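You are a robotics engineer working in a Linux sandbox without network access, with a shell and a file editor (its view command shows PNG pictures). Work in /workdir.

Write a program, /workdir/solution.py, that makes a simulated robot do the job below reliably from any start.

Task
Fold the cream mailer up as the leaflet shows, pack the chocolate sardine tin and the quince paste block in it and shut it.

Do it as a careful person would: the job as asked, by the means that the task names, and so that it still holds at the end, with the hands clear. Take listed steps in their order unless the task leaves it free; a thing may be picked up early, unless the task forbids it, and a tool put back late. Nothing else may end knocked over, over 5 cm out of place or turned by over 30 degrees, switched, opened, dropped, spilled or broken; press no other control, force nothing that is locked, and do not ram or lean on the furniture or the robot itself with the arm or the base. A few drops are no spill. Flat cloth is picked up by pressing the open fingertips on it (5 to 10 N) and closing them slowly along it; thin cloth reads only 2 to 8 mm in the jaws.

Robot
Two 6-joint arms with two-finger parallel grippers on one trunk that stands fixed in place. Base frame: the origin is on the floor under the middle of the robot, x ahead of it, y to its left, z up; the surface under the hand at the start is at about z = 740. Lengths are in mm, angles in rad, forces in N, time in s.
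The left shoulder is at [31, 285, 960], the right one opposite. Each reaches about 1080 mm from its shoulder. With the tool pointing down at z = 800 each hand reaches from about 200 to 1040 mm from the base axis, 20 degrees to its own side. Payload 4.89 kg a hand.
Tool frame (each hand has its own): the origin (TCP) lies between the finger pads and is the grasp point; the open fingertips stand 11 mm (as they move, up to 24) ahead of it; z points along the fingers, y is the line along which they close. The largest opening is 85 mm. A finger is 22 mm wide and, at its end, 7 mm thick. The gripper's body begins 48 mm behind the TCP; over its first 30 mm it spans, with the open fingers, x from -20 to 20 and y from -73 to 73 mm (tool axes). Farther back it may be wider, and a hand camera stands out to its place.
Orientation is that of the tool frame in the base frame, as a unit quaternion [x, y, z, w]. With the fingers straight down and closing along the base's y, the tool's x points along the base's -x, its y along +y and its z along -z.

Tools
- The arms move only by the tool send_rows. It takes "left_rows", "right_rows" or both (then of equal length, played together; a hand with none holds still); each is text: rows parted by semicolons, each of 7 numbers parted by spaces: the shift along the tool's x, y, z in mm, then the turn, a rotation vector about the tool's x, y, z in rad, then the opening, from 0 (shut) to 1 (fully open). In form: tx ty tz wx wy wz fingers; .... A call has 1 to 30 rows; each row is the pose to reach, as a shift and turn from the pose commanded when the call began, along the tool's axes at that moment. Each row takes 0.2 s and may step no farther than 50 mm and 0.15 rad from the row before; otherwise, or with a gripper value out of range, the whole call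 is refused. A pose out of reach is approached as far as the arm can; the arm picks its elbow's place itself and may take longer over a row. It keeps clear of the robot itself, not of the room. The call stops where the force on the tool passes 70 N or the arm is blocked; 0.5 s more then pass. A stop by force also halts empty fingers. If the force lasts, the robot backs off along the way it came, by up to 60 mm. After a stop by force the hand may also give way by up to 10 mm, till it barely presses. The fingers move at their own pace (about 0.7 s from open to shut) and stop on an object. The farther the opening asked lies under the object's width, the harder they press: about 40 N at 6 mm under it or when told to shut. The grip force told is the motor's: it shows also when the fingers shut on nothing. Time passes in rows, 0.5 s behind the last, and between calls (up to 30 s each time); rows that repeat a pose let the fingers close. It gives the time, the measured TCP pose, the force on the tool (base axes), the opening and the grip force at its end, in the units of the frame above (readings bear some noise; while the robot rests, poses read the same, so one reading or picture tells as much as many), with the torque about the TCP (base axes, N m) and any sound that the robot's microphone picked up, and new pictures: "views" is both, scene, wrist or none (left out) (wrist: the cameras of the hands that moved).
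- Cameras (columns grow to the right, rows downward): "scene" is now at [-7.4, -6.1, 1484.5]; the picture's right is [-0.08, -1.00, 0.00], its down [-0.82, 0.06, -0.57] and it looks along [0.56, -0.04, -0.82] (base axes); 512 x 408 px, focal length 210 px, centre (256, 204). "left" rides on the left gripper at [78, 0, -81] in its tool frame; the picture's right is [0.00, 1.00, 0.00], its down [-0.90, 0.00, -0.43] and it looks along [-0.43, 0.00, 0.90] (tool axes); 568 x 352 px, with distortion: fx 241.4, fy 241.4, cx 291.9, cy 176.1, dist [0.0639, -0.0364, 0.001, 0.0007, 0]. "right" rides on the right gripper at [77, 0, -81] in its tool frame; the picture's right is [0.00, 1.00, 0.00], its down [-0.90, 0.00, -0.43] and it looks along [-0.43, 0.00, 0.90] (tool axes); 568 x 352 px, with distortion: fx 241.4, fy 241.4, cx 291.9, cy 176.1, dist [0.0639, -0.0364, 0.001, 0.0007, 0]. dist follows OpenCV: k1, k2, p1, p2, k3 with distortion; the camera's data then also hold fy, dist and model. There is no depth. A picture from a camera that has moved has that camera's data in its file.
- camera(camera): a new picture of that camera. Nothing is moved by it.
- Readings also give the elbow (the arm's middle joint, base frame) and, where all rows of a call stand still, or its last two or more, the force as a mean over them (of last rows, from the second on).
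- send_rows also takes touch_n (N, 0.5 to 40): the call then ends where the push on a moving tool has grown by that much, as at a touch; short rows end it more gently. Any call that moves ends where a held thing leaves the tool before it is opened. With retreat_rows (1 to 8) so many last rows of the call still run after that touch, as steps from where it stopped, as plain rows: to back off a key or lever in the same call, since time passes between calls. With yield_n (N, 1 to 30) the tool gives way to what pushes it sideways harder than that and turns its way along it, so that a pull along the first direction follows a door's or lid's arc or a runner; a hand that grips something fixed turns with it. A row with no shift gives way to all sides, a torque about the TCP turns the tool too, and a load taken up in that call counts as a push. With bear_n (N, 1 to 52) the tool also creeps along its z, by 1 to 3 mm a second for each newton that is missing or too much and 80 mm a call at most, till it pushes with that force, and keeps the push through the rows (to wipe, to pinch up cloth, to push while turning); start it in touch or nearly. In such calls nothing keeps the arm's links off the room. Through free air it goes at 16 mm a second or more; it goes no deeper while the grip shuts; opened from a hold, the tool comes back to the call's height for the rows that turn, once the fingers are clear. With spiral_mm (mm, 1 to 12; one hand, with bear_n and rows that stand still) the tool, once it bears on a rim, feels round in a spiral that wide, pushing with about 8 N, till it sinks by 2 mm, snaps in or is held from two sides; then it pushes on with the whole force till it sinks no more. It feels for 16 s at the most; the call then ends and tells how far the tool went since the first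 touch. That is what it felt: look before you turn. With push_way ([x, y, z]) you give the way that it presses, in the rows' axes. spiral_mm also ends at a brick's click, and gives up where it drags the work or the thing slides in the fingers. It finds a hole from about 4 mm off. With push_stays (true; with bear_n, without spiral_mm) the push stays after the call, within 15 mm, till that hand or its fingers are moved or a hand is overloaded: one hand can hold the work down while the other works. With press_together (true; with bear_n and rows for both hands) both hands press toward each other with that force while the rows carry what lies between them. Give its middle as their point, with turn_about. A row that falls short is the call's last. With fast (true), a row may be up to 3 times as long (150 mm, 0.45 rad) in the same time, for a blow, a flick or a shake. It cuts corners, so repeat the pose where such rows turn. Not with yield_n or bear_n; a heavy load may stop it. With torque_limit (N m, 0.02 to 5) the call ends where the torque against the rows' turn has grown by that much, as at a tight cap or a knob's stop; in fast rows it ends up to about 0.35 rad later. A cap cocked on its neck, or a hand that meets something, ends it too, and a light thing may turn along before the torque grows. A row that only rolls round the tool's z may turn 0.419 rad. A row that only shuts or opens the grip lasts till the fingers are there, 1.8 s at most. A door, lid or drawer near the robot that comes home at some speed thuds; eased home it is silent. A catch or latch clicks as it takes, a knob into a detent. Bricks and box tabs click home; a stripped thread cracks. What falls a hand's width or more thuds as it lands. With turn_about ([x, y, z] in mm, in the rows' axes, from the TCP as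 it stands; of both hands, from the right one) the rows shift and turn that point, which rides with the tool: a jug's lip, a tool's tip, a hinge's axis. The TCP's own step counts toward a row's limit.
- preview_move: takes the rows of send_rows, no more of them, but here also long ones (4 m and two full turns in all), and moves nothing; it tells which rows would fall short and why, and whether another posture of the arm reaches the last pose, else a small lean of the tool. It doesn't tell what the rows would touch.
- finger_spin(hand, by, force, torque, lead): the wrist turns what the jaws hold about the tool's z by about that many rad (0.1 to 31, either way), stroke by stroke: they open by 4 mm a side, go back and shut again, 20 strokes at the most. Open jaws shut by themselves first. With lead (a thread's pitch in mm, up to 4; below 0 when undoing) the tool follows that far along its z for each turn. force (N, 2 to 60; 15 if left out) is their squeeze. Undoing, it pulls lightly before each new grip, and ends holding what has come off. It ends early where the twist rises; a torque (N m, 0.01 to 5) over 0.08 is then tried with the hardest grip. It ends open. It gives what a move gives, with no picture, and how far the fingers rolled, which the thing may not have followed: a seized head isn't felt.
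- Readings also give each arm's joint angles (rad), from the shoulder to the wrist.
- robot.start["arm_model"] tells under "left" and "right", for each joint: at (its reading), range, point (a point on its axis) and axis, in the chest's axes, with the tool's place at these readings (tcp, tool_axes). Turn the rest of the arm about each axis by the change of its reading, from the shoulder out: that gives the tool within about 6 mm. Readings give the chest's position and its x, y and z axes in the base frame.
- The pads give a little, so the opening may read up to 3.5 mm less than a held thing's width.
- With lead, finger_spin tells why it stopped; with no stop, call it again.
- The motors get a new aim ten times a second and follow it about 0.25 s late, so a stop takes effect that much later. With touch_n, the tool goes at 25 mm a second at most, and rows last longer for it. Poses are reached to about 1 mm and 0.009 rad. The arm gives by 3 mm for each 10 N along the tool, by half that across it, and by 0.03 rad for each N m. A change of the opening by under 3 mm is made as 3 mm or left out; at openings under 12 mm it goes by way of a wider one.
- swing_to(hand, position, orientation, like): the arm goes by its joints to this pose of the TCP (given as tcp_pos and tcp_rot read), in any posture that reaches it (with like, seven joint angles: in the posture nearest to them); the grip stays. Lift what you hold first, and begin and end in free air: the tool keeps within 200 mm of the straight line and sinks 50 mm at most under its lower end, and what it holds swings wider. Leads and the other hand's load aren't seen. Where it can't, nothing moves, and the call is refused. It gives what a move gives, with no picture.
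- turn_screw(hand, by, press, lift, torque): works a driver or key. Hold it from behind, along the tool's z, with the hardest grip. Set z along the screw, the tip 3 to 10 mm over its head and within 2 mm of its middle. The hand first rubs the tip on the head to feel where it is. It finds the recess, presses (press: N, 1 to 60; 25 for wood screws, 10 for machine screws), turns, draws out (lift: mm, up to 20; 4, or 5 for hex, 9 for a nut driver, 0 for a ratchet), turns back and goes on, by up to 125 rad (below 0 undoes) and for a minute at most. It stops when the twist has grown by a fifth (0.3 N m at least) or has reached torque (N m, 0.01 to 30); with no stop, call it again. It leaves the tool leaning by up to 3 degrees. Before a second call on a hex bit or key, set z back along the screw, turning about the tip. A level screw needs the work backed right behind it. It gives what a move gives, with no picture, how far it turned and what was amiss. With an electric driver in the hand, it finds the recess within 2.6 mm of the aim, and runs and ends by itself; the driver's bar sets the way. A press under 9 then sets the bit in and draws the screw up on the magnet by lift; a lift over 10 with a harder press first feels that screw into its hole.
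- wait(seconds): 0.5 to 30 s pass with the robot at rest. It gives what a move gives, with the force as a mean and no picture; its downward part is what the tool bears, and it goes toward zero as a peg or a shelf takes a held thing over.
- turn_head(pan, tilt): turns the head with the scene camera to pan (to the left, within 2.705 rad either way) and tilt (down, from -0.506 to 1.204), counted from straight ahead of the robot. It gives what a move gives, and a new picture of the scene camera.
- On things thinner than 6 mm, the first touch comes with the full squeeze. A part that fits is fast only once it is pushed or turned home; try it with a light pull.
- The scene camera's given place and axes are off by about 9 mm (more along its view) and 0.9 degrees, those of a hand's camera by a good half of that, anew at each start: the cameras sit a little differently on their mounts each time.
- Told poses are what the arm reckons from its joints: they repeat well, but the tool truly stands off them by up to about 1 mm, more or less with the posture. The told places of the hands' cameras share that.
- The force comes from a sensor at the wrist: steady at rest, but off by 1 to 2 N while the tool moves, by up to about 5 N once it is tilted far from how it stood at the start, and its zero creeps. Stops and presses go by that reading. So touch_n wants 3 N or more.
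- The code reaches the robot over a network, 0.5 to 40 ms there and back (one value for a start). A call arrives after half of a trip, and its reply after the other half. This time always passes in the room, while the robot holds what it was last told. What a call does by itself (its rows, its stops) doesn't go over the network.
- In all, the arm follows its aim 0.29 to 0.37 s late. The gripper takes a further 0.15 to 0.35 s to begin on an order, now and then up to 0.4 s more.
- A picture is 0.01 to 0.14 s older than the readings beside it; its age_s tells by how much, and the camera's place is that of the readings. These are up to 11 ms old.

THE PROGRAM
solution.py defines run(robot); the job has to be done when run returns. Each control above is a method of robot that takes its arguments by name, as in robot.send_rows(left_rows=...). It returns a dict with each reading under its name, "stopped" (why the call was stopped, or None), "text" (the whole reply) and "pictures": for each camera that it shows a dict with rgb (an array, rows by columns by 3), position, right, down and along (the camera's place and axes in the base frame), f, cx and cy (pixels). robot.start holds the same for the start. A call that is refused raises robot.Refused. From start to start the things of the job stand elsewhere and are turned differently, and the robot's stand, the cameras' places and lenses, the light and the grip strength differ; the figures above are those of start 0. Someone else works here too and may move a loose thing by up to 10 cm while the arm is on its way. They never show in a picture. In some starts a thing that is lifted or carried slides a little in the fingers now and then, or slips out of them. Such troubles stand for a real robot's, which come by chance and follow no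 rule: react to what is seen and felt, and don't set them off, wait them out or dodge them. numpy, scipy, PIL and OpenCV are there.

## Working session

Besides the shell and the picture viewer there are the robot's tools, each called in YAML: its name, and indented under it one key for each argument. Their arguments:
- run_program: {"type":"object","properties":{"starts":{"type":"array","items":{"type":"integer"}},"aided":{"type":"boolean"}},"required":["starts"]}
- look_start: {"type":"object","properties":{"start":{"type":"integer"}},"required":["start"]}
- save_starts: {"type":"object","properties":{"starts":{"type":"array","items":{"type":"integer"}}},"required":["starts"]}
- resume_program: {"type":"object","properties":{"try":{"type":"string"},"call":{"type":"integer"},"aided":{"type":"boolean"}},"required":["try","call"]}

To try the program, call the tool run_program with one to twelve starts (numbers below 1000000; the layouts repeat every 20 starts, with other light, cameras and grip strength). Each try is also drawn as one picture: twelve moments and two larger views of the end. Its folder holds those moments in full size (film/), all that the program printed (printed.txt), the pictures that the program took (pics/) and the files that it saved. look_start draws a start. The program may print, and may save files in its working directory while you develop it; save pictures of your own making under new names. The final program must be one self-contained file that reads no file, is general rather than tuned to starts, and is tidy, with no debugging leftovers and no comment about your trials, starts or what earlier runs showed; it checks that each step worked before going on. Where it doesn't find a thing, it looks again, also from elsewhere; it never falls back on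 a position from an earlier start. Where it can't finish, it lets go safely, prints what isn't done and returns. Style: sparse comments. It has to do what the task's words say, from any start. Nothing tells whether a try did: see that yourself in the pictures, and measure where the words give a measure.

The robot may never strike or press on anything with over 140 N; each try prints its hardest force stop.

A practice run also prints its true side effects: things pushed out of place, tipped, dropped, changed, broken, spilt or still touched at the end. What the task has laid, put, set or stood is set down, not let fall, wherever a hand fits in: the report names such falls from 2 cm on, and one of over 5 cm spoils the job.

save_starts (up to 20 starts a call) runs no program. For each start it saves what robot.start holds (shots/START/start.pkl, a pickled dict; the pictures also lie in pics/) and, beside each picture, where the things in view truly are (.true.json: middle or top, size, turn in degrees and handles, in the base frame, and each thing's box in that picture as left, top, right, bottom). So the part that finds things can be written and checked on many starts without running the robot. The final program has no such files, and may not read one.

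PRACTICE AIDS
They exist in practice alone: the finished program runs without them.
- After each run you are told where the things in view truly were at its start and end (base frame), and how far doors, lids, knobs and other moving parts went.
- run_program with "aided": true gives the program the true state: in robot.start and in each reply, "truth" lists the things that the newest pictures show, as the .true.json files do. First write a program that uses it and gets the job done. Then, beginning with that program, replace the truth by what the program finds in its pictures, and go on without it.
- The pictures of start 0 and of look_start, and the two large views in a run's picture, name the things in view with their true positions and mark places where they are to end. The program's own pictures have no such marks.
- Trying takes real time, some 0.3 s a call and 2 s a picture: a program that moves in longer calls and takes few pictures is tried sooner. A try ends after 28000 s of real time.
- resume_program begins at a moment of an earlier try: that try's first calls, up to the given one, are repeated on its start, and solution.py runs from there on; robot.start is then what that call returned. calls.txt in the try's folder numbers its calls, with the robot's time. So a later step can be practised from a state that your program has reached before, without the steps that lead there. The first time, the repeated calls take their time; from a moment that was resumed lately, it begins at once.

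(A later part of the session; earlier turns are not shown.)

run_program:
  starts: [13]
  aided: true

```text
start 13: the program ran to its end; ended at 17 s after 11 calls; force stops 0; side effects: none; picture: runs/002_start13/film.png
truly, at the start (base frame, mm): cream mailer middle [391.0, 104.0, 741.0], turned -90.0 degrees; chocolate sardine tin middle [390.0, -251.0, 758.0], turned -11.0 degrees; cream mailer inside top [395.0, 104.0, 743.0], turned -90.0 degrees; quince paste block middle [380.0, -344.0, 758.0], turned -4.0 degrees; cream mailer lid middle [576.0, 104.0, 741.0], turned to -0.0 degrees (shut 90.0, open 0.0); order board middle [385.0, -297.0, 744.0], turned -7.0 degrees; cream mailer back wall middle [485.0, 104.0, 741.0], turned to -0.0 degrees (shut 90.0, open 0.0); cream mailer right lid wing middle [576.0, -4.0, 741.0], turned to 0.0 degrees (shut 90.0, open 0.0); cream mailer tuck flap middle [665.0, 103.0, 741.0], turned to -0.0 degrees (shut 90.0, open 0.0); cream mailer right back ear middle [483.0, -12.0, 741.0], turned to 0.0 degrees (shut 90.0, open 0.0); cream mailer left lid wing middle [577.0, 211.0, 741.0], turned to 0.0 degrees (shut 90.0, open 0.0); leaflet middle [811.0, 83.0, 873.0], turned -91.0 degrees; cream mailer left back ear middle [484.0, 220.0, 741.0], turned to 0.0 degrees (shut 90.0, open 0.0); cream mailer right outer wall middle [390.0, -24.0, 741.0], turned to -0.0 degrees (shut 90.0, open 0.0); cream mailer left outer wall middle [391.0, 232.0, 741.0], turned to -0.0 degrees (shut 90.0, open 0.0); cream mailer right wall top middle [390.0, -62.0, 741.0], turned to 0.0 degrees (shut 90.0, open 0.0)
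truly, at the end (base frame, mm): cream mailer middle [391.0, 104.0, 741.0], turned -90.0 degrees; chocolate sardine tin middle [390.0, -251.0, 758.0], turned -11.0 degrees; cream mailer inside top [395.0, 104.0, 743.0], turned -90.0 degrees; quince paste block middle [380.0, -344.0, 758.0], turned -4.0 degrees; cream mailer back wall middle [485.0, 104.0, 741.0], turned to -0.0 degrees (shut 90.0, open 0.0); cream mailer lid middle [576.0, 104.0, 741.0], turned to -0.0 degrees (shut 90.0, open 0.0); cream mailer right back ear middle [483.0, -12.0, 741.0], turned to 0.0 degrees (shut 90.0, open 0.0); cream mailer right lid wing middle [576.0, -4.0, 741.0], turned to 0.0 degrees (shut 90.0, open 0.0); cream mailer left back ear middle [484.0, 220.0, 741.0], turned to 0.0 degrees (shut 90.0, open 0.0); cream mailer left lid wing middle [577.0, 211.0, 741.0], turned to 0.0 degrees (shut 90.0, open 0.0); cream mailer tuck flap middle [665.0, 103.0, 741.0], turned to -0.0 degrees (shut 90.0, open 0.0); cream mailer right outer wall middle [390.0, -24.0, 741.0], turned to -0.0 degrees (shut 90.0, open 0.0); cream mailer left outer wall middle [391.0, 232.0, 741.0], turned to -0.0 degrees (shut 90.0, open 0.0); cream mailer right wall top middle [390.0, -62.0, 741.0], turned to 0.0 degrees (shut 90.0, open 0.0); cream mailer left wall top middle [392.0, 270.0, 741.0], turned to 0.0 degrees (shut 90.0, open 0.0); cream mailer front wall middle [298.0, 105.0, 741.0], turned to 0.0 degrees (shut 90.0, open 0.0)
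truly, parts that move: cream mailer lid turns from 90 (shut) to 0 (open) degrees: -0 at the start, -0 to -0 on the way, -0 at the end; cream mailer back wall turns from 90 (shut) to 0 (open) degrees: -0 at the start, -0 to -0 on the way, -0 at the end; cream mailer right lid wing turns from 90 (shut) to 0 (open) degrees: 0 at the start, 0 to 0 on the way, 0 at the end; cream mailer tuck flap turns from 90 (shut) to 0 (open) degrees: -0 at the start, -0 to -0 on the way, -0 at the end; cream mailer right back ear turns from 90 (shut) to 0 (open) degrees: 0 at the start, 0 to 0 on the way, 0 at the end; cream mailer left lid wing turns from 90 (shut) to 0 (open) degrees: 0 at the start, 0 to 0 on the way, 0 at the end; cream mailer left back ear turns from 90 (shut) to 0 (open) degrees: 0 at the start, 0 to 0 on the way, 0 at the end; cream mailer right outer wall turns from 90 (shut) to 0 (open) degrees: -0 at the start, -0 to -0 on the way, -0 at the end
 0.0, 1.0]]
head pan, tilt: [-0.065, 1.061]
time: 13.4
left_tcp_pos: [329.6, 104.0, 899.5]
left_tcp_rot: [0.0, 0.976, 0.0, -0.218]
left_contact_force: [-0.8, -0.3, 1.2]
left_wrist_torque: [0.03, -0.17, -0.02]
left_opening: 85.1
left_grip_force: 0.0
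left_joint angles: [0.426, 0.133, 0.0, 2.046, 1.773, 1.395, 0.389]
left_elbow: [108.0, 390.0, 1381.0]
right_tcp_pos: [594.3, -343.8, 995.4]
right_tcp_rot: [-0.001, 1.0, 0.0, 0.0]
right_contact_force: [-0.2, -0.2, -0.2]
right_wrist_torque: [0.05, -0.01, -0.01]
right_opening: 85.1
right_grip_force: 0.1
right_joint angles: [-0.11, 0.138, 0.0, 1.808, 1.944, 1.571, -0.112]
right_elbow: [119.0, -419.0, 1381.1]
left joints allow a turn about the tool's z of: [3.316, -2.618]
chest position: [-0.0, -0.1, 960.0]
chest axes: [[1.0, 0.0, 0.0001], [0.0, 1.0, 0.0], [-0.0001, 0.0, 1.0]]
head pan, tilt: [-0.065, 1.061]
time: 14.9
left_tcp_pos: [330.6, 250.2, 850.0]
left_tcp_rot: [0.0, 0.976, -0.002, -0.219]
left_contact_force: [0.2, -1.2, 1.8]
left_wrist_torque: [0.14, -0.1, -0.07]
left_opening: 85.1
left_grip_force: 0.0
left_joint angles: [0.093, 0.038, 0.0, 2.302, 1.902, 1.529, 0.082]
left_elbow: [76.1, 412.0, 1384.9]
right_tcp_pos: [594.4, -343.8, 995.4]
right_tcp_rot: [-0.001, 1.0, 0.0, 0.0]
right_contact_force: [-0.3, 0.2, -0.1]
right_wrist_torque: [-0.02, -0.04, -0.01]
right_opening: 85.1
right_grip_force: 0.1
right_joint angles: [-0.11, 0.138, 0.0, 1.808, 1.946, 1.571, -0.112]
right_elbow: [119.0, -419.0, 1381.1]
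left joints allow a turn about the tool's z of: [3.142, -2.967]
chest position: [0.1, -0.0, 960.0]
chest axes: [[1.0, 0.0001, 0.0], [-0.0001, 1.0, -0.0001], [0.0, 0.0001, 1.0]]
head pan, tilt: [-0.065, 1.061]
time: 16.8
left_tcp_pos: [519.6, 102.2, 900.2]
left_tcp_rot: [0.001, 0.976, 0.003, -0.216]
left_contact_force: [-0.4, -1.2, 1.4]
left_wrist_torque: [0.14, -0.12, -0.05]
left_opening: 85.1
left_grip_force: 0.0
left_joint angles: [0.309, 0.468, 0.0, 1.576, 1.625, 1.45, 0.279]
left_elbow: [241.0, 354.8, 1338.9]
right_tcp_pos: [594.4, -344.0, 995.3]
right_tcp_rot: [-0.001, 1.0, 0.0, 0.0]
right_contact_force: [0.0, 0.5, 0.0]
right_wrist_torque: [-0.09, 0.0, 0.0]
right_opening: 85.1
right_grip_force: 0.0
right_joint angles: [-0.11, 0.138, 0.0, 1.808, 1.946, 1.571, -0.11]
right_elbow: [118.1, -418.8, 1381.0]
left joints allow a turn about the tool's z of: [3.316, -2.793]
chest position: [0.2, -0.2, 960.0]
chest axes: [[1.0, -0.0001, -0.0001], [0.0001, 1.0, 0.0], [0.0001, 0.0, 1.0]]
head pan, tilt: [-0.065, 1.061]
```

```bash
cd /workdir; ls runs/002_start13 runs/002_start13/*/; cat runs/002_start13/calls.txt | cut -c1-200; cat > mont.py <<'E'
import sys
from PIL import Image
out,cols,scale=sys.argv[1],int(sys.argv[2]),float(sys.argv[3])
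ims=[Image.open(f).convert('RGB') for f in sys.argv[4:]]
ims=[i.resize((int(i.width*scale),int(i.height*scale)),Image.LANCZOS) for i in ims]
w=max(i.width for i in ims);h=max(i.height for i in ims)
W=Image.new('RGB',(w*cols,h*((len(ims)+cols-1)//cols)))
for k,i in enumerate(ims): W.paste(i,((k%cols)*w,(k//cols)*h))
W.save(out)
E
python - <<'E'
from PIL import Image
import glob
fs=sorted(glob.glob('/workdir/runs/002_start13/pics/*left.png'))
print(fs)
for f in fs: Image.open(f).rotate(180).save('/tmp/r_'+f.split('/')[-1])
E
python mont.py /tmp/a.png 3 1 /tmp/r_0*left.png
```

```text
runs/002_start13:
calls.txt
film
film.png
pics
printed.txt
solution.py

runs/002_start13/film/:
00_0s.png
01_0s.png
02_5s.png
03_5s.png
04_5s.png
05_11s.png
06_11s.png
07_17s.png
08_17s.png
09_17s.png
10_17s.png
11_17s.png

runs/002_start13/pics/:
000_left.json
000_left.png
000_right.json
000_right.png
000_scene.json
000_scene.png
001_left.json
001_left.png
002_left.json
002_left.png
003_left.json
003_left.png
004_left.json
004_left.png
006_left.json
006_left.png
007_left.json
007_left.png
008_left.json
008_left.png
010_left.json
010_left.png
011_left.json
011_left.png
012_left.json
012_left.png
013_left.json
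013_left.png
1 1.5 s send_rows
2 2.6 s send_rows
3 3.7 s send_rows
4 5.4 s send_rows
5 7.1 s send_rows
6 8.9 s send_rows
7 11.0 s send_rows
8 12.3 s send_rows
9 13.4 s send_rows
10 14.9 s send_rows
11 16.8 s send_rows
['/workdir/runs/002_start13/pics/000_left.png', '/workdir/runs/002_start13/pics/001_left.png', '/workdir/runs/002_start13/pics/002_left.png', '/workdir/runs/002_start13/pics/003_left.png', '/workdir/runs/002_start13/pics/004_left.png', '/workdir/runs/002_start13/pics/006_left.png', '/workdir/runs/002_start13/pics/007_left.png', '/workdir/runs/002_start13/pics/008_left.png', '/workdir/runs/002_start13/pics/010_left.png', '/workdir/runs/002_start13/pics/011_left.png', '/workdir/runs/002_start13/pics/012_left.png', '/workdir/runs/002_start13/pics/013_left.png']
```

View /tmp/a.png

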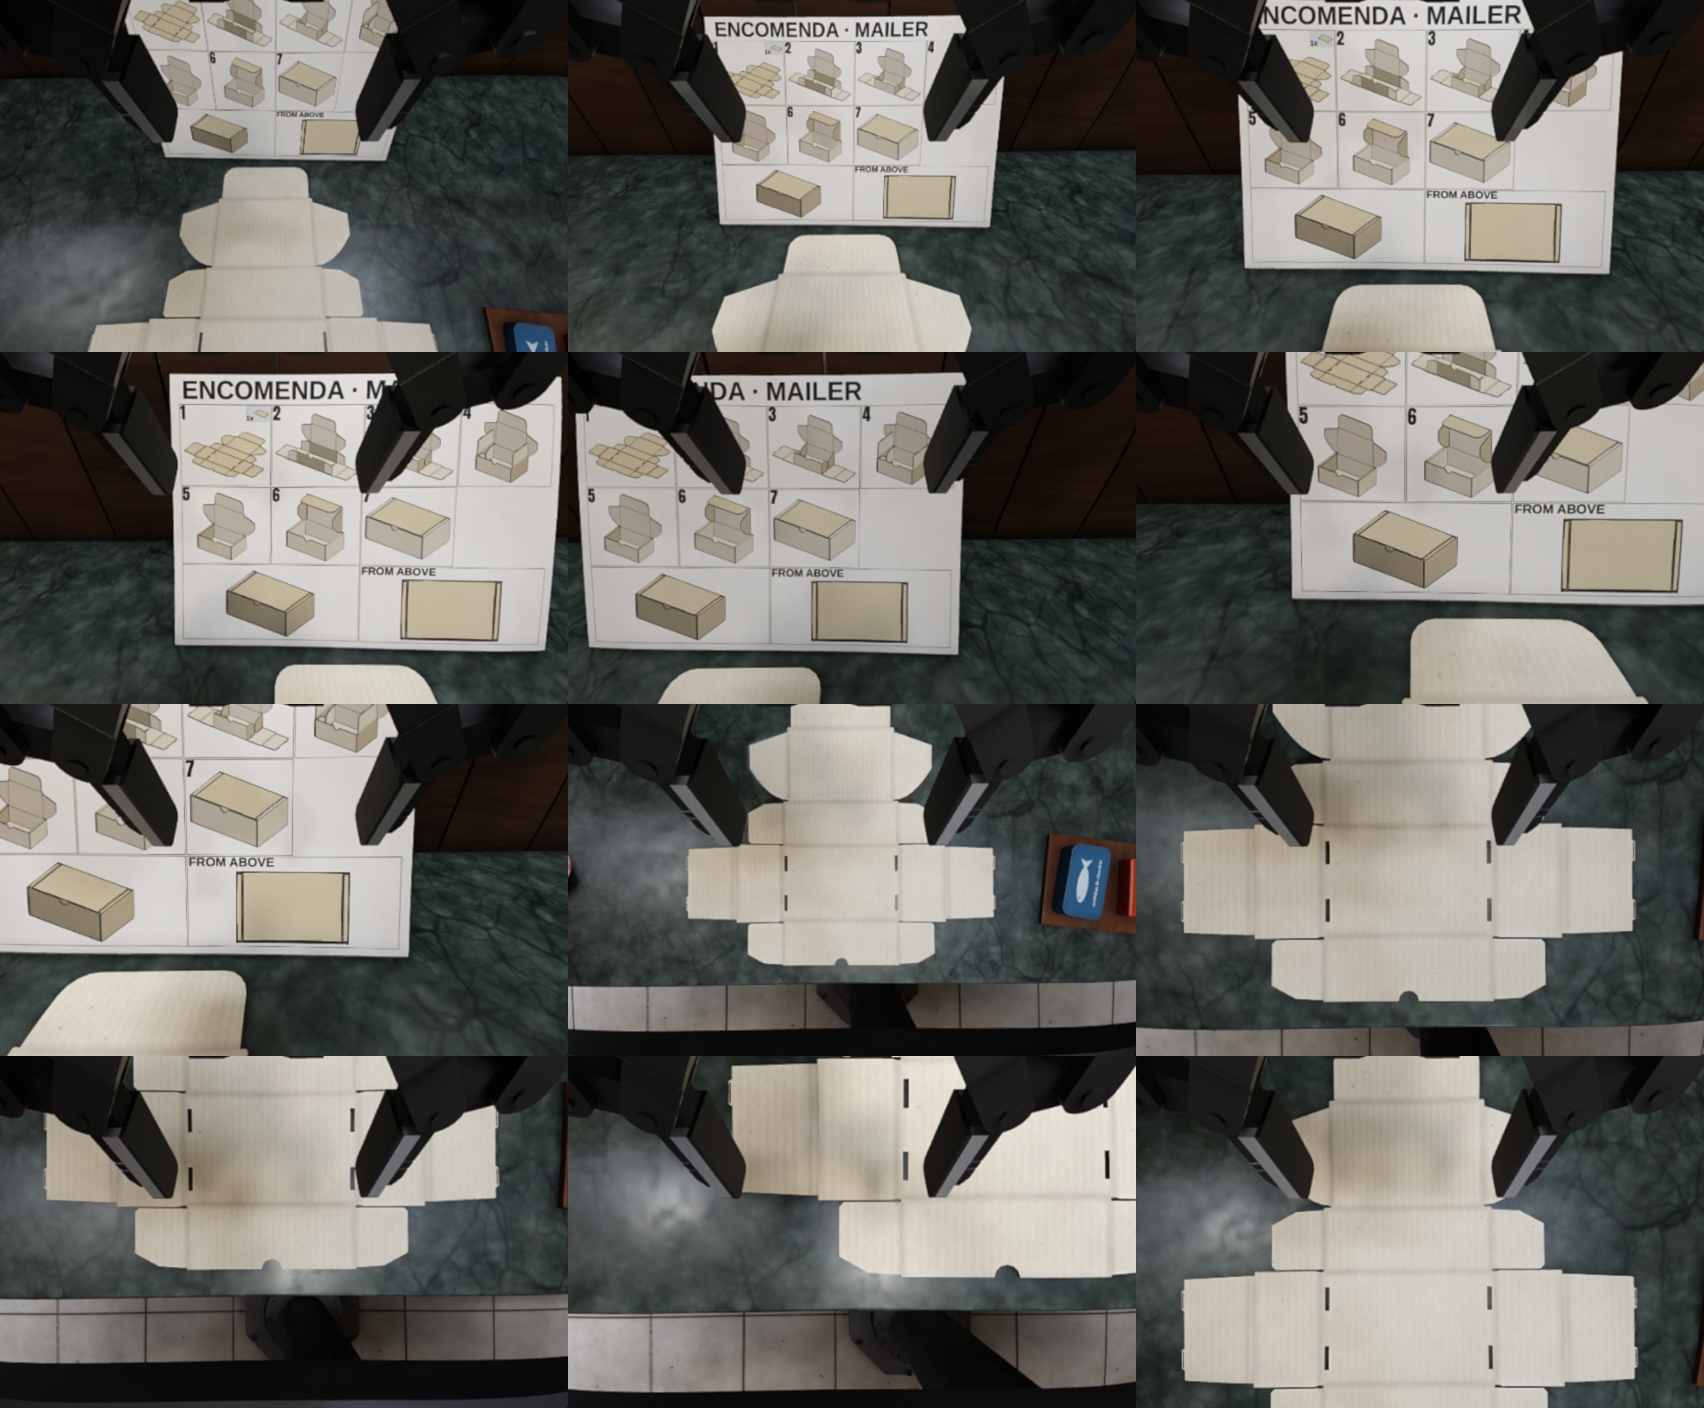

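```bash
cd /workdir; python - <<'E'
from PIL import Image
a=Image.open('/tmp/r_003_left.png').crop((170,40,570,220)).resize((1600,720),Image.LANCZOS)
b=Image.open('/tmp/r_004_left.png').crop((0,40,400,220)).resize((1600,720),Image.LANCZOS)
W=Image.new('RGB',(1600,1440));W.paste(a,(0,0));W.paste(b,(0,720));W.save('/tmp/a.png')
E
head -c 3000 runs/002_start13/printed.txt
```

```text
[{'name': 'cream mailer', 'centre': [391.0, 104.0, 741.0], 'size': [186.0, 118.0, 3.0], 'yaw': -90.0, 'tilt': 0, 'foot_top_z': [740.0, 743.0]}, {'name': 'chocolate sardine tin', 'centre': [390.0, -251.0, 758.0], 'size': [106.0, 58.0, 21.0], 'yaw': -11.0, 'tilt': 0, 'foot_top_z': [748.0, 769.0]}, {'name': 'cream mailer inside', 'top': [395.0, 104.0, 743.0], 'size': [142.0, 91.0], 'yaw': -90.0}, {'name': 'quince paste block', 'centre': [380.0, -344.0, 758.0], 'size': [85.0, 55.0, 21.0], 'yaw': -4.0, 'tilt': 0, 'foot_top_z': [748.0, 769.0]}, {'name': 'cream mailer lid', 'centre': [576.0, 104.0, 741.0], 'moves': 'turns', 'axis': [0.0, -1.0, 0.0], 'pivot': [519.0, 104.0, 741.0], 'now': -0.0, 'shut_open': [90.0, 0.0]}, {'name': 'order board', 'centre': [385.0, -297.0, 744.0], 'size': [140.0, 180.0, 8.0], 'yaw': -7.0, 'tilt': 0, 'foot_top_z': [740.0, 748.0]}, {'name': 'cream mailer back wall', 'centre': [485.0, 104.0, 741.0], 'moves': 'turns', 'axis': [0.0, -1.0, 0.0], 'pivot': [450.0, 104.0, 741.0], 'now': -0.0, 'shut_open': [90.0, 0.0]}, {'name': 'cream mailer right lid wing', 'centre': [576.0, -4.0, 741.0], 'handles': [[588.0, -30.0, 741.0]], 'moves': 'turns', 'axis': [-1.0, 0.0, 0.0], 'pivot': [574.0, 22.0, 741.0], 'now': 0.0, 'shut_open': [90.0, 0.0]}, {'name': 'cream mailer tuck flap', 'centre': [665.0, 103.0, 741.0], 'handles': [[688.0, 103.0, 741.0]], 'moves': 'turns', 'axis': [0.0, -1.0, 0.0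], 'pivot': [634.0, 103.0, 741.0], 'now': -0.0, 'shut_open': [90.0, 0.0]}, {'name': 'cream mailer right back ear', 'centre': [483.0, -12.0, 741.0], 'handles': [[479.0, -33.0, 741.0]], 'moves': 'turns', 'axis': [-1.0, 0.0, 0.0], 'pivot': [485.0, 14.0, 741.0], 'now': 0.0, 'shut_open': [90.0, 0.0]}, {'name': 'cream mailer left lid wing', 'centre': [577.0, 211.0, 741.0], 'handles': [[589.0, 238.0, 741.0]], 'moves': 'turns', 'axis': [1.0, 0.0, 0.0], 'pivot': [575.0, 186.0, 741.0], 'now': 0.0, 'shut_open': [90.0, 0.0]}, {'name': 'leaflet', 'centre': [811.0, 83.0, 873.0], 'size': [420.0, 193.0, 265.0], 'yaw': -91.0, 'tilt': 0, 'foot_top_z': [740.0, 1005.0]}, {'name': 'cream mailer left back ear', 'centre': [484.0, 220.0, 741.0], 'handles': [[480.0, 241.0, 741.0]], 'moves': 'turns', 'axis': [1.0, 0.0, 0.0], 'pivot': [486.0, 194.0, 741.0], 'now': 0.0, 'shut_open': [90.0, 0.0]}, {'name': 'cream mailer right outer wall', 'centre': [390.0, -24.0, 741.0], 'moves': 'turns', 'axis': [-1.0, 0.0, 0.0], 'pivot': [391.0, 11.0, 741.0], 'now': -0.0, 'shut_open': [90.0, 0.0]}, {'name': 'cream mailer left outer wall', 'centre': [391.0, 232.0, 741.0], 'moves': 'turns', 'axis': [1.0, 0.0, 0.0], 'pivot': [391.0, 198.0, 741.0], 'now': -0.0, 'shut_open': [90.0, 0.0]}, {'name': 'cream mailer right wall top', 'centre': [390.0, -62.0, 741.0], 'moves': 'turns', 'axis': [-1.0, 0.0, 0.0], 'pivot': [390.0, -58.0, 741.0], 'now': 0.0, 'shut_open': [90.0, 0.0]}]
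time: 1.5
left_tcp_pos: [559.6, 103.8, 999.8]
left_tcp_rot: [0.001, 0.973, 0.001, 0.229]
left_contact_force: [0.2, 0.6, -0.2]
left_wris
```

View /tmp/a.png

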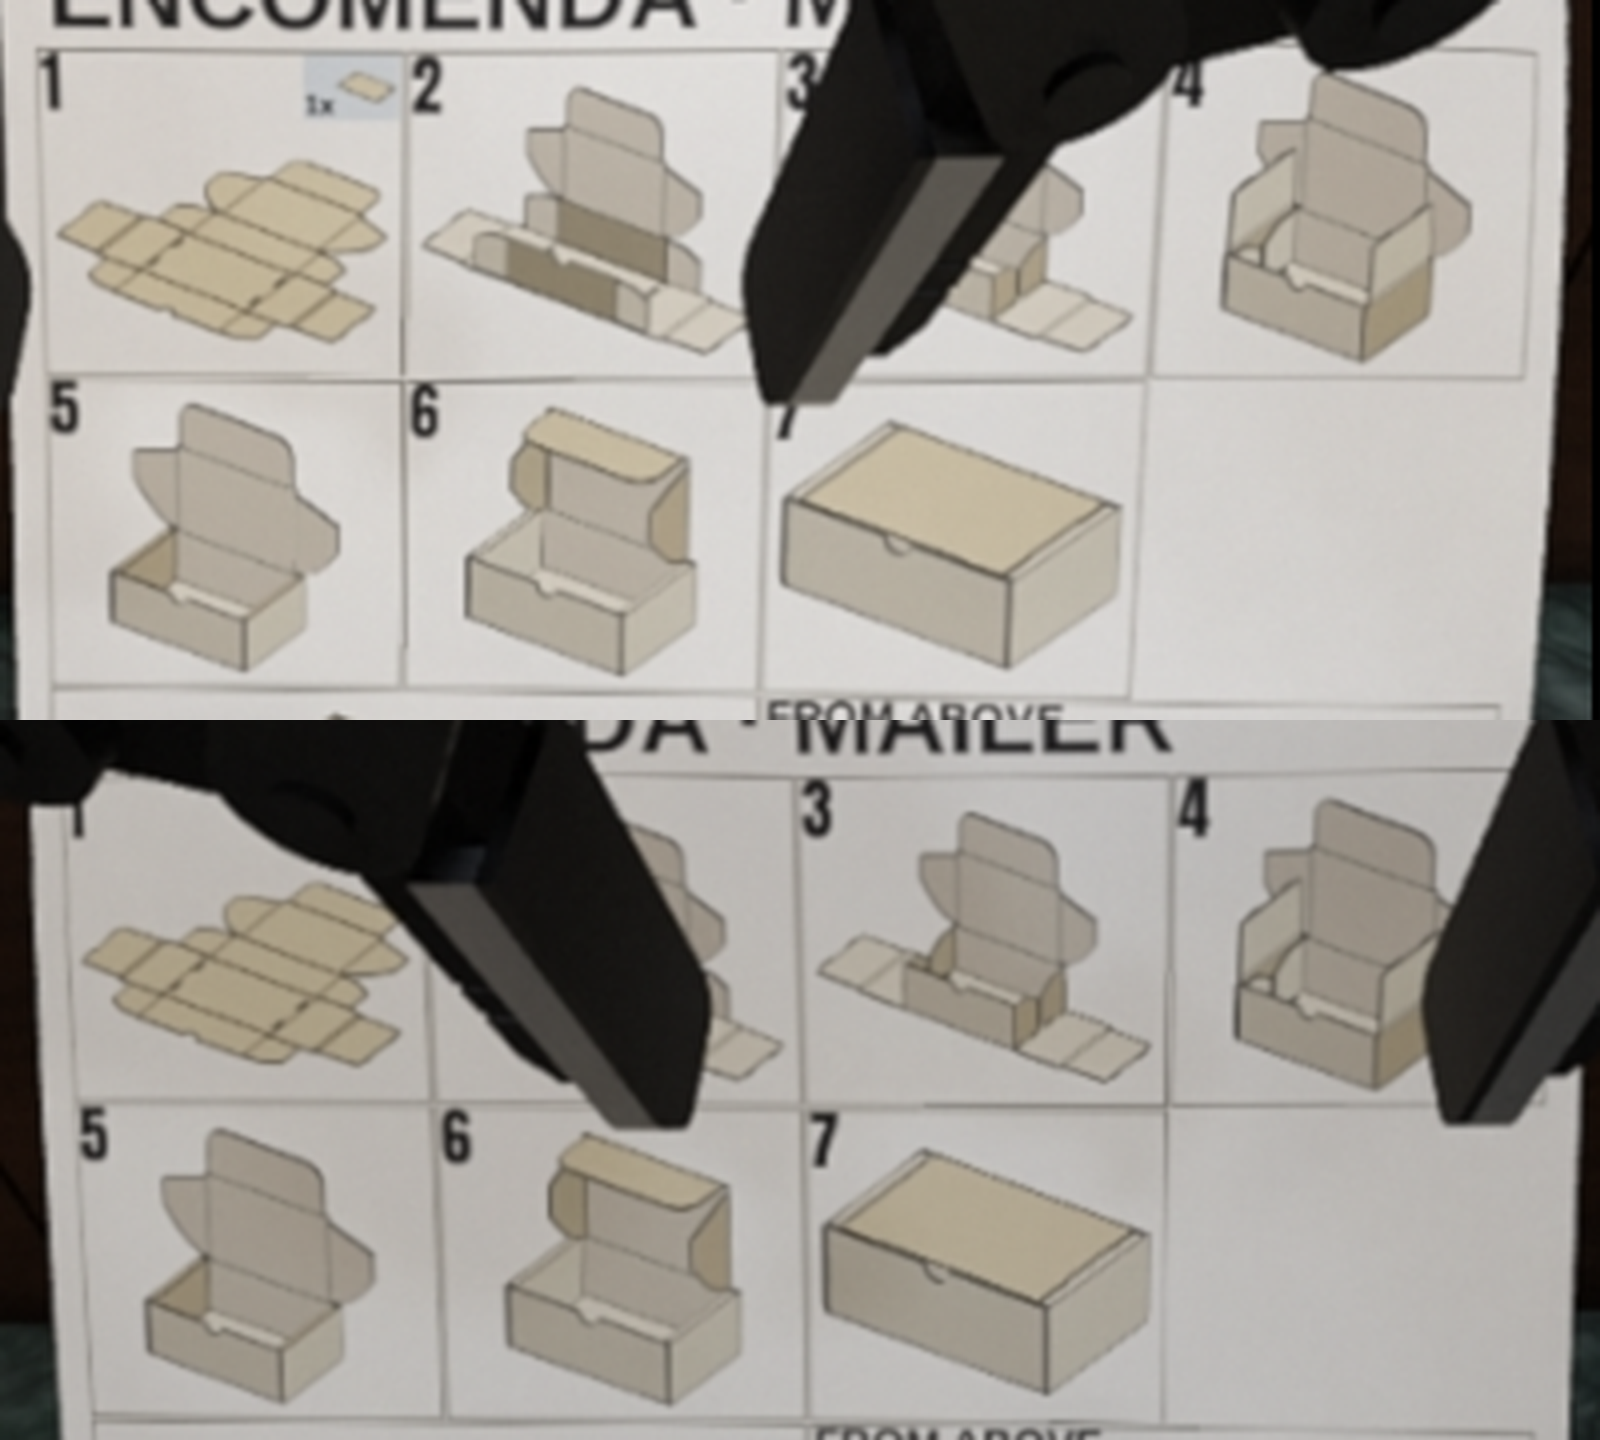

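View /workdir/runs/002_start13/film.png

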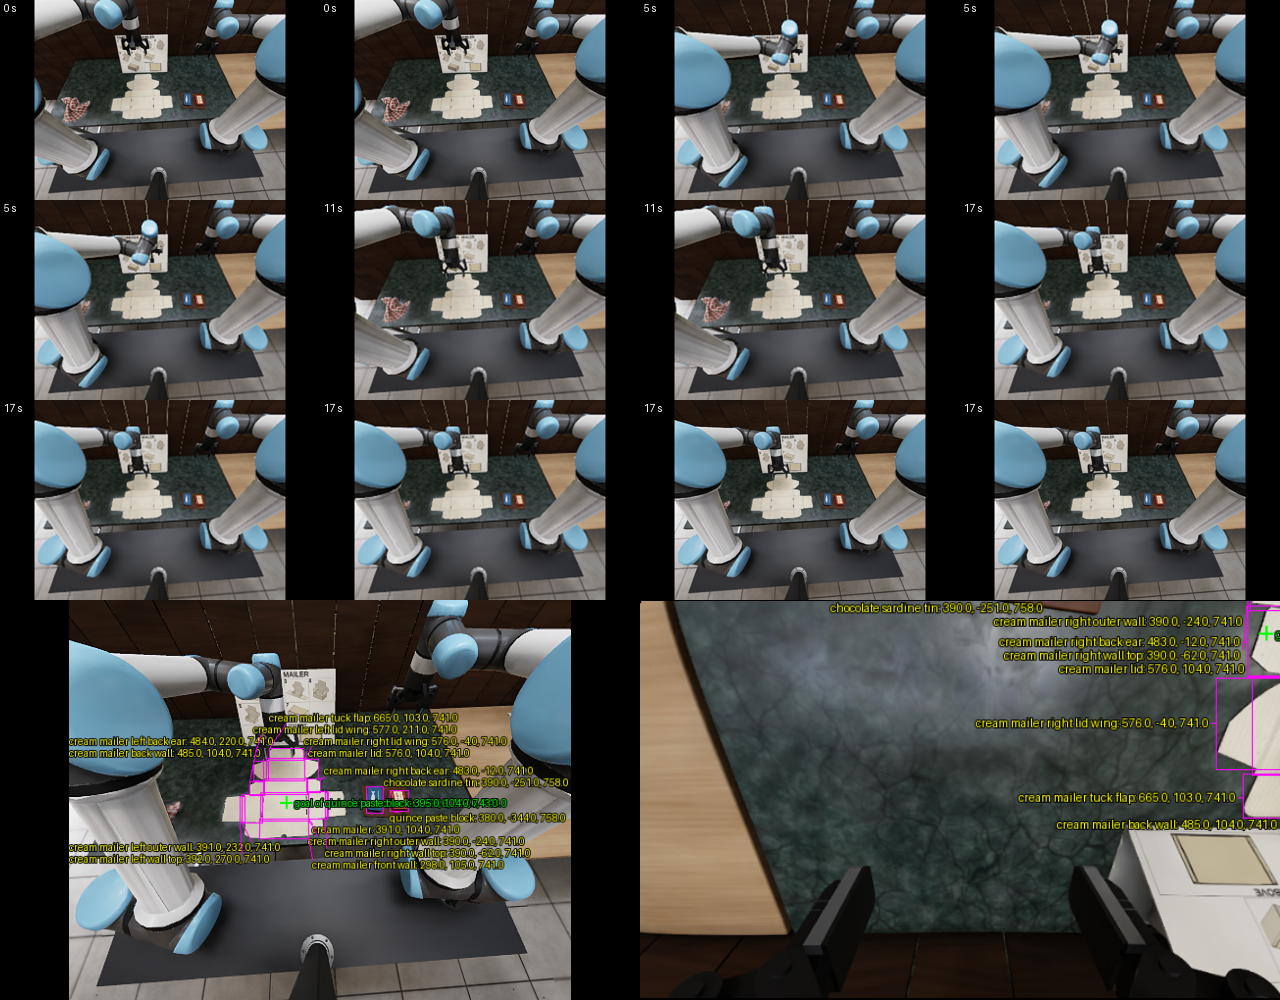

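```bash
cd /workdir; mkdir -p dev; cat > dev/ortho.py <<'E'
import json,numpy as np,cv2,sys
from PIL import Image
def load(f):
    c=json.load(open(f[:-4]+'.json')); c['rgb']=np.array(Image.open(f).convert('RGB')); return c
def project(c,P):
    d=np.asarray(P,float)-np.array(c['position']); z=d@np.array(c['along']); x=d@np.array(c['right'])/z; y=d@np.array(c['down'])/z
    k=c.get('dist') or [0]*5
    r2=x*x+y*y; s=1+k[0]*r2+k[1]*r2*r2+k[4]*r2**3
    xd=x*s+2*k[2]*x*y+k[3]*(r2+2*x*x); yd=y*s+k[2]*(r2+2*y*y)+2*k[3]*x*y
    return np.stack([c['cx']+c['f']*xd,c['cy']+c.get('fy',c['f'])*yd],-1)
def ortho(c,o,xr,yr,z,s):
    X,Y=np.meshgrid(np.arange(xr[1],xr[0],-1/s),np.arange(yr[1],yr[0],-1/s),indexing='ij')
    uv=project(c,np.stack([X+o[0],Y+o[1],0*X+z],-1)).astype(np.float32)
    return cv2.remap(c['rgb'],uv[...,0],uv[...,1],cv2.INTER_CUBIC)
if __name__=='__main__':
    s=3
    a=ortho(load('runs/002_start13/pics/010_left.png'),(391,104),(-140,60),(-260,260),742.5,s)
    b=ortho(load('runs/002_start13/pics/008_left.png'),(391,104),(60,320),(-260,260),742.5,s)
    im=np.ascontiguousarray(np.vstack([b,a]))
    for x in range(-140,321,20):
        r=int((320-x)*s); cv2.line(im,(0,r),(1560,r),(255,0,0),1) if x%100==0 else cv2.line(im,(0,r),(1560,r),(120,120,255),1); cv2.putText(im,str(x),(2,r-2),0,.45,(255,255,0))
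    for y in range(-260,261,20):
        r=int((260-y)*s); cv2.line(im,(r,0),(r,1400),(255,0,0) if y%100==0 else (120,120,255),1); cv2.putText(im,str(y),(r+2,12),0,.45,(255,255,0))
    Image.fromarray(im).save('/tmp/a.png')
E
python dev/ortho.py
```

```text
(no output)
```

View /tmp/a.png

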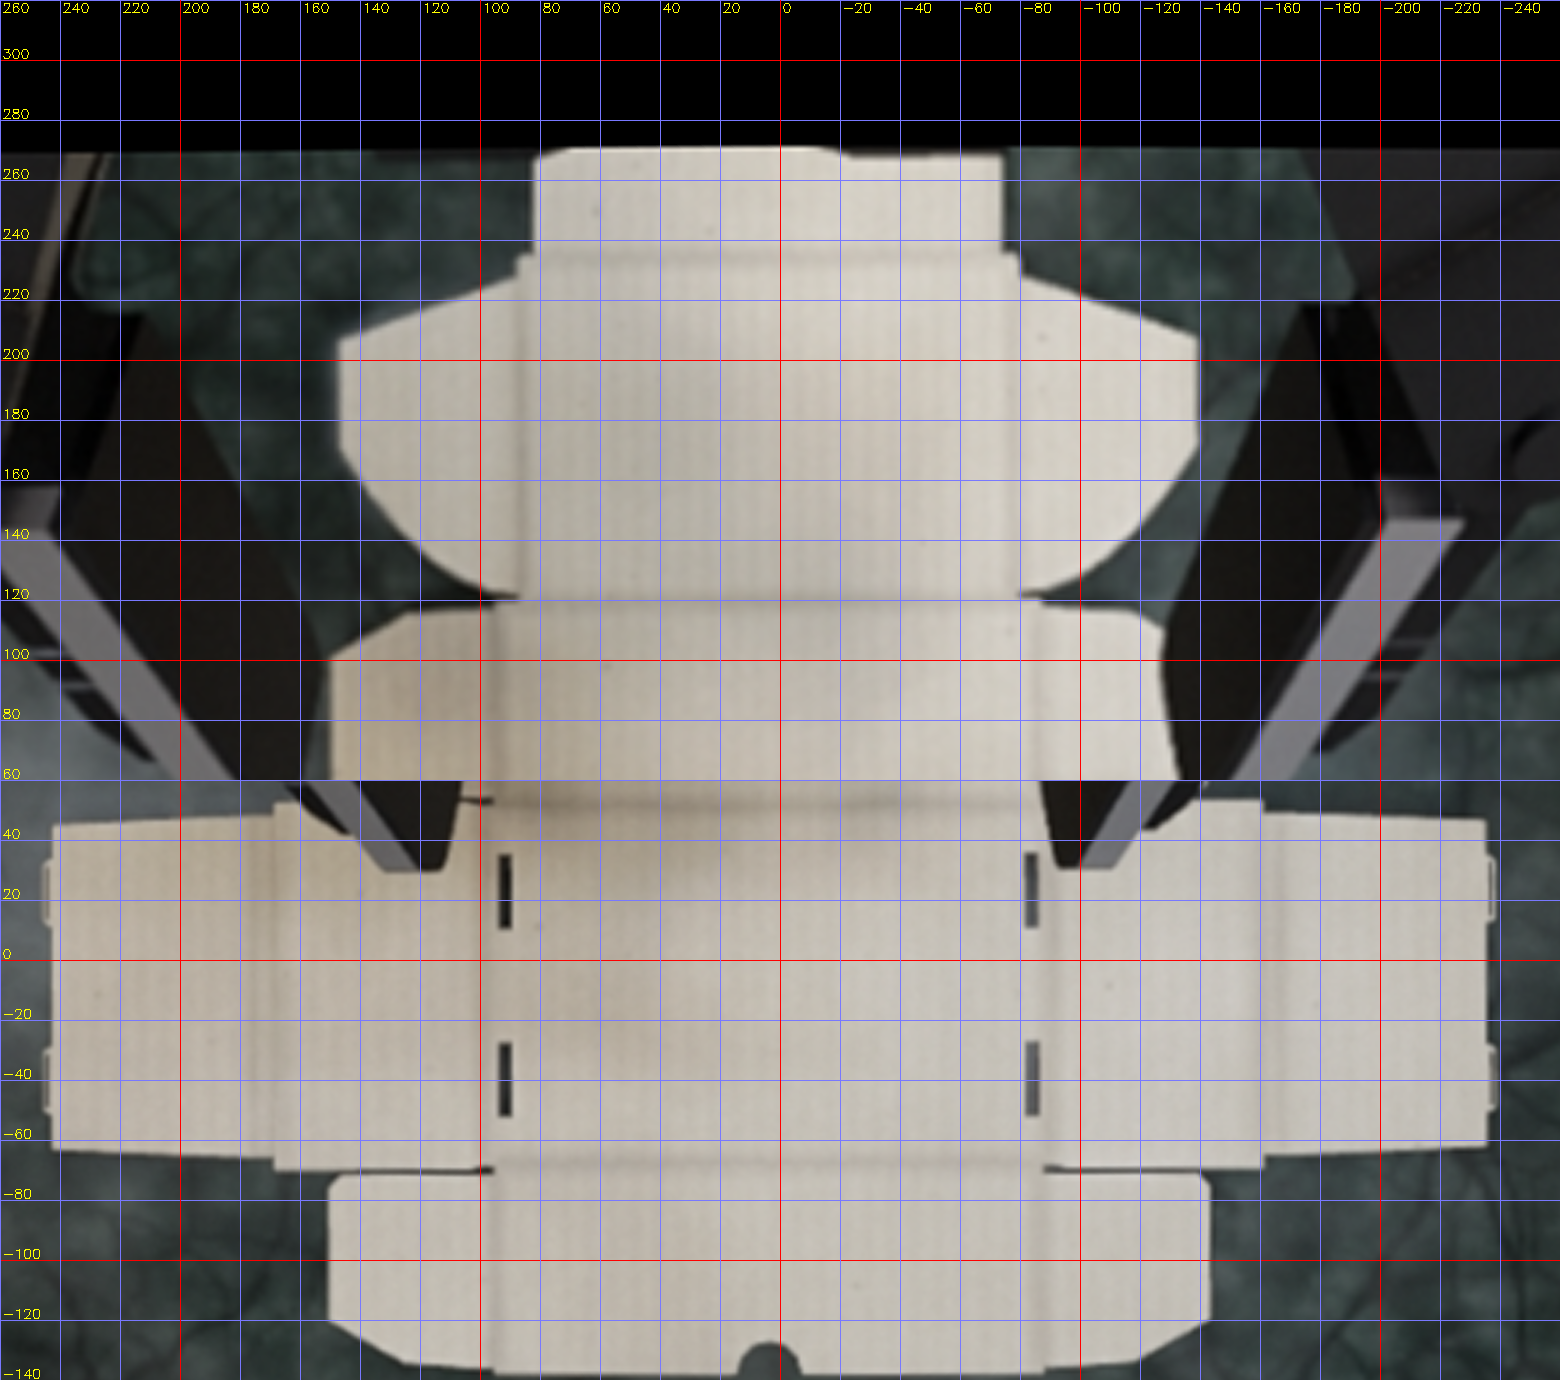

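```bash
cd /workdir; cat > dev/lib.py <<'E'
import numpy as np
from scipy.spatial.transform import Rotation as Rot

HANDS = ('left', 'right')
rad = np.radians


def unit(v):
    v = np.asarray(v, float)
    return v / np.linalg.norm(v)


def axes(z, x):
    z = unit(z)
    x = unit(np.asarray(x, float) - z * np.dot(x, z))
    return np.c_[x, np.cross(z, x), z]


def turn(axis, deg):
    return Rot.from_rotvec(unit(axis) * rad(deg)).as_matrix()


def tip_ahead(g):
    return 11 + np.sqrt(57.15 ** 2 - (42.5 * g - 4.9) ** 2) - 43


class Rig:
    def __init__(self, robot):
        self.robot = robot
        self.r = robot.start
        self.aim = {}
        self.n = 0
        self.log = open('log.txt', 'w')
        self.T = {}
        for h in HANDS:
            self.sync(h, self.r[h + '_opening'] / 85.2)
        self.note(self.r)

    def note(self, r):
        self.r = r if 'left_tcp_pos' in r else self.r
        self.fresh = set()
        for t in r.get('truth') or []:
            self.T[t['name']] = t
            self.fresh.add(t['name'])

    def sync(self, h, g=None):
        g = self.aim[h][2] if g is None else min(g, 1)
        self.aim[h] = (np.array(self.r[h + '_tcp_pos']), Rot.from_quat(self.r[h + '_tcp_rot']).as_matrix(), g)

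    def frame(self):
        m = self.T['cream mailer']
        self.o = np.array([m['centre'][0], m['centre'][1], 740.0])
        self.M = turn([0, 0, 1], m['yaw'] + 90)

    def pose(self, tip, R, g=0, off=(0, 0, 0)):
        R = self.M @ R
        return self.o + self.M @ np.asarray(tip, float) - R @ (np.array([0, 0, tip_ahead(g)]) + off), R, g

    def tip(self, h):
        R = Rot.from_quat(self.r[h + '_tcp_rot']).as_matrix()
        p = np.array(self.r[h + '_tcp_pos']) + R[:, 2] * tip_ahead(self.aim[h][2])
        return self.M.T @ (p - self.o)

    def force(self, h):
        return self.M.T @ np.array(self.r[h + '_contact_force'])

    def move(self, step=40, spin=0.14, rest=0, **kw):
        paths = {h: kw.pop(h) for h in HANDS if h in kw}
        paths = {h: [w] if isinstance(w, tuple) else list(w) for h, w in paths.items()}
        count = max(map(len, paths.values()))
        rows = {h: [] for h in paths}
        last = {h: self.aim[h] for h in paths}
        for i in range(count):
            goal = {h: w[min(i, len(w) - 1)] for h, w in paths.items()}
            w = {h: Rot.from_matrix(last[h][1].T @ goal[h][1]).as_rotvec() for h in paths}
            n = max(int(max(np.linalg.norm(goal[h][0] - last[h][0]) / step, np.linalg.norm(w[h]) / spin) - 1e-6) + 1 for h in paths)
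            for h in paths:
                (p0, R0, g0), (p1, R1, g1) = last[h], goal[h]
                for k in np.arange(1, n + 1) / n:
                    rows[h].append((p0 + (p1 - p0) * k, R0 @ Rot.from_rotvec(w[h] * k).as_matrix(), g0 + (g1 - g0) * k))
            last = goal
        for h in paths:
            rows[h] += [rows[h][-1]] * rest
        views = kw.pop('views', None)
        while any(rows.values()):
            n = min(30, len(next(iter(rows.values()))))
            for h in paths:
                far = [i for i, q in enumerate(rows[h][:n]) if Rot.from_matrix(self.aim[h][1].T @ q[1]).magnitude() > 2.6]
                n = min([n] + far)
            args = dict(kw)
            for h in paths:
                p0, R0, _ = self.aim[h]
                args[h + '_rows'] = ';'.join(' '.join('%.4f' % v for v in np.r_[R0.T @ (p - p0), Rot.from_matrix(R0.T @ R).as_rotvec(), g]) for p, R, g in rows[h][:n])
                self.aim[h] = rows[h][n - 1]
                rows[h] = rows[h][n:]
            if views and not any(rows.values()):
                args['views'] = views
            r = self.robot.send_rows(**args)
            self.n += 1
            self.note(r)
            self.log.write('--- call %d\n%s\n' % (self.n, r['text']))
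            if r['stopped'] or 'bear_n' in kw:
                for h in paths:
                    self.sync(h)
            if r['stopped']:
                return r['stopped']

    def cam(self, name):
        r = self.robot.camera(camera=name)
        self.n += 1
        self.note(r)
        return r['pictures'][name]

    def show(self, tag='', hands=HANDS):
        short = lambda n: ''.join(w[0] for w in n.split()[2:]) if 'lid wing' not in n else n.split()[2][0] + 'wing'
        a = ' '.join('%s=%.0f' % (short(n), self.T[n]['now']) for n in sorted(self.fresh) if 'now' in self.T[n] and abs(self.T[n]['now']) > 0.6)
        m = self.T['cream mailer']
        d = self.M.T @ (m['centre'] - self.o)
        s = '#%d %s ' % (self.n, tag) + ' '.join('%s%s F%s' % (h[0].upper(), fmt(self.tip(h)), fmt(self.force(h))) for h in hands) + ' M%s y%.0f t%.0f ' % (fmt(d, 0), m['yaw'], m['tilt']) + a
        print(s)


def fmt(v, k=1):
    return '[' + ' '.join('%.*f' % (k, x) for x in v) + ']'

E
cat > mk.sh <<'E'
#!/bin/bash
cat "$@" > /workdir/solution.py
E
chmod +x mk.sh
cat > dev/e1.py <<'E'

def run(robot):
    b = Rig(robot); b.frame()
    D = axes([0,0,-1],[-1,0,0])
    RH = turn([1,0,0],25) @ D
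    b.move(right=b.pose([0,-40,80],RH), left=b.pose([0,270,60],D), rest=2, views='both')
    b.show('above')
    print(b.move(right=b.pose([0,-40,15],RH), left=b.pose([0,270,12],D), rest=2)); b.show()
    print(b.move(left=b.pose([0,270,-6],D), step=1, touch_n=3)); b.show('table')
    b.move(left=b.pose([0,270,12],D)); b.move(left=b.pose([0,215,12],D),rest=2); b.show()
    print(b.move(left=b.pose([0,215,-6],D), step=1, touch_n=3)); b.show('card')
    b.move(left=b.pose([0,215,12],D)); b.move(left=b.pose([0,270,12],D),rest=2); b.show()
    print(b.move(right=b.pose([0,-40,-3],RH), step=1, touch_n=8)); b.show('hold')
    for z in (4,3,2,1,0,-1,-2):
        b.move(left=b.pose([0,270,z],D),rest=3); b.show('z%d'%z,['left'])
    b.move(left=b.pose([0,270,1],D),rest=3)
    b.cam('right'); b.cam('scene');b.cam('left')
    print(b.r['text'])
E
./mk.sh dev/lib.py dev/e1.py
```

```text
(no output)
```

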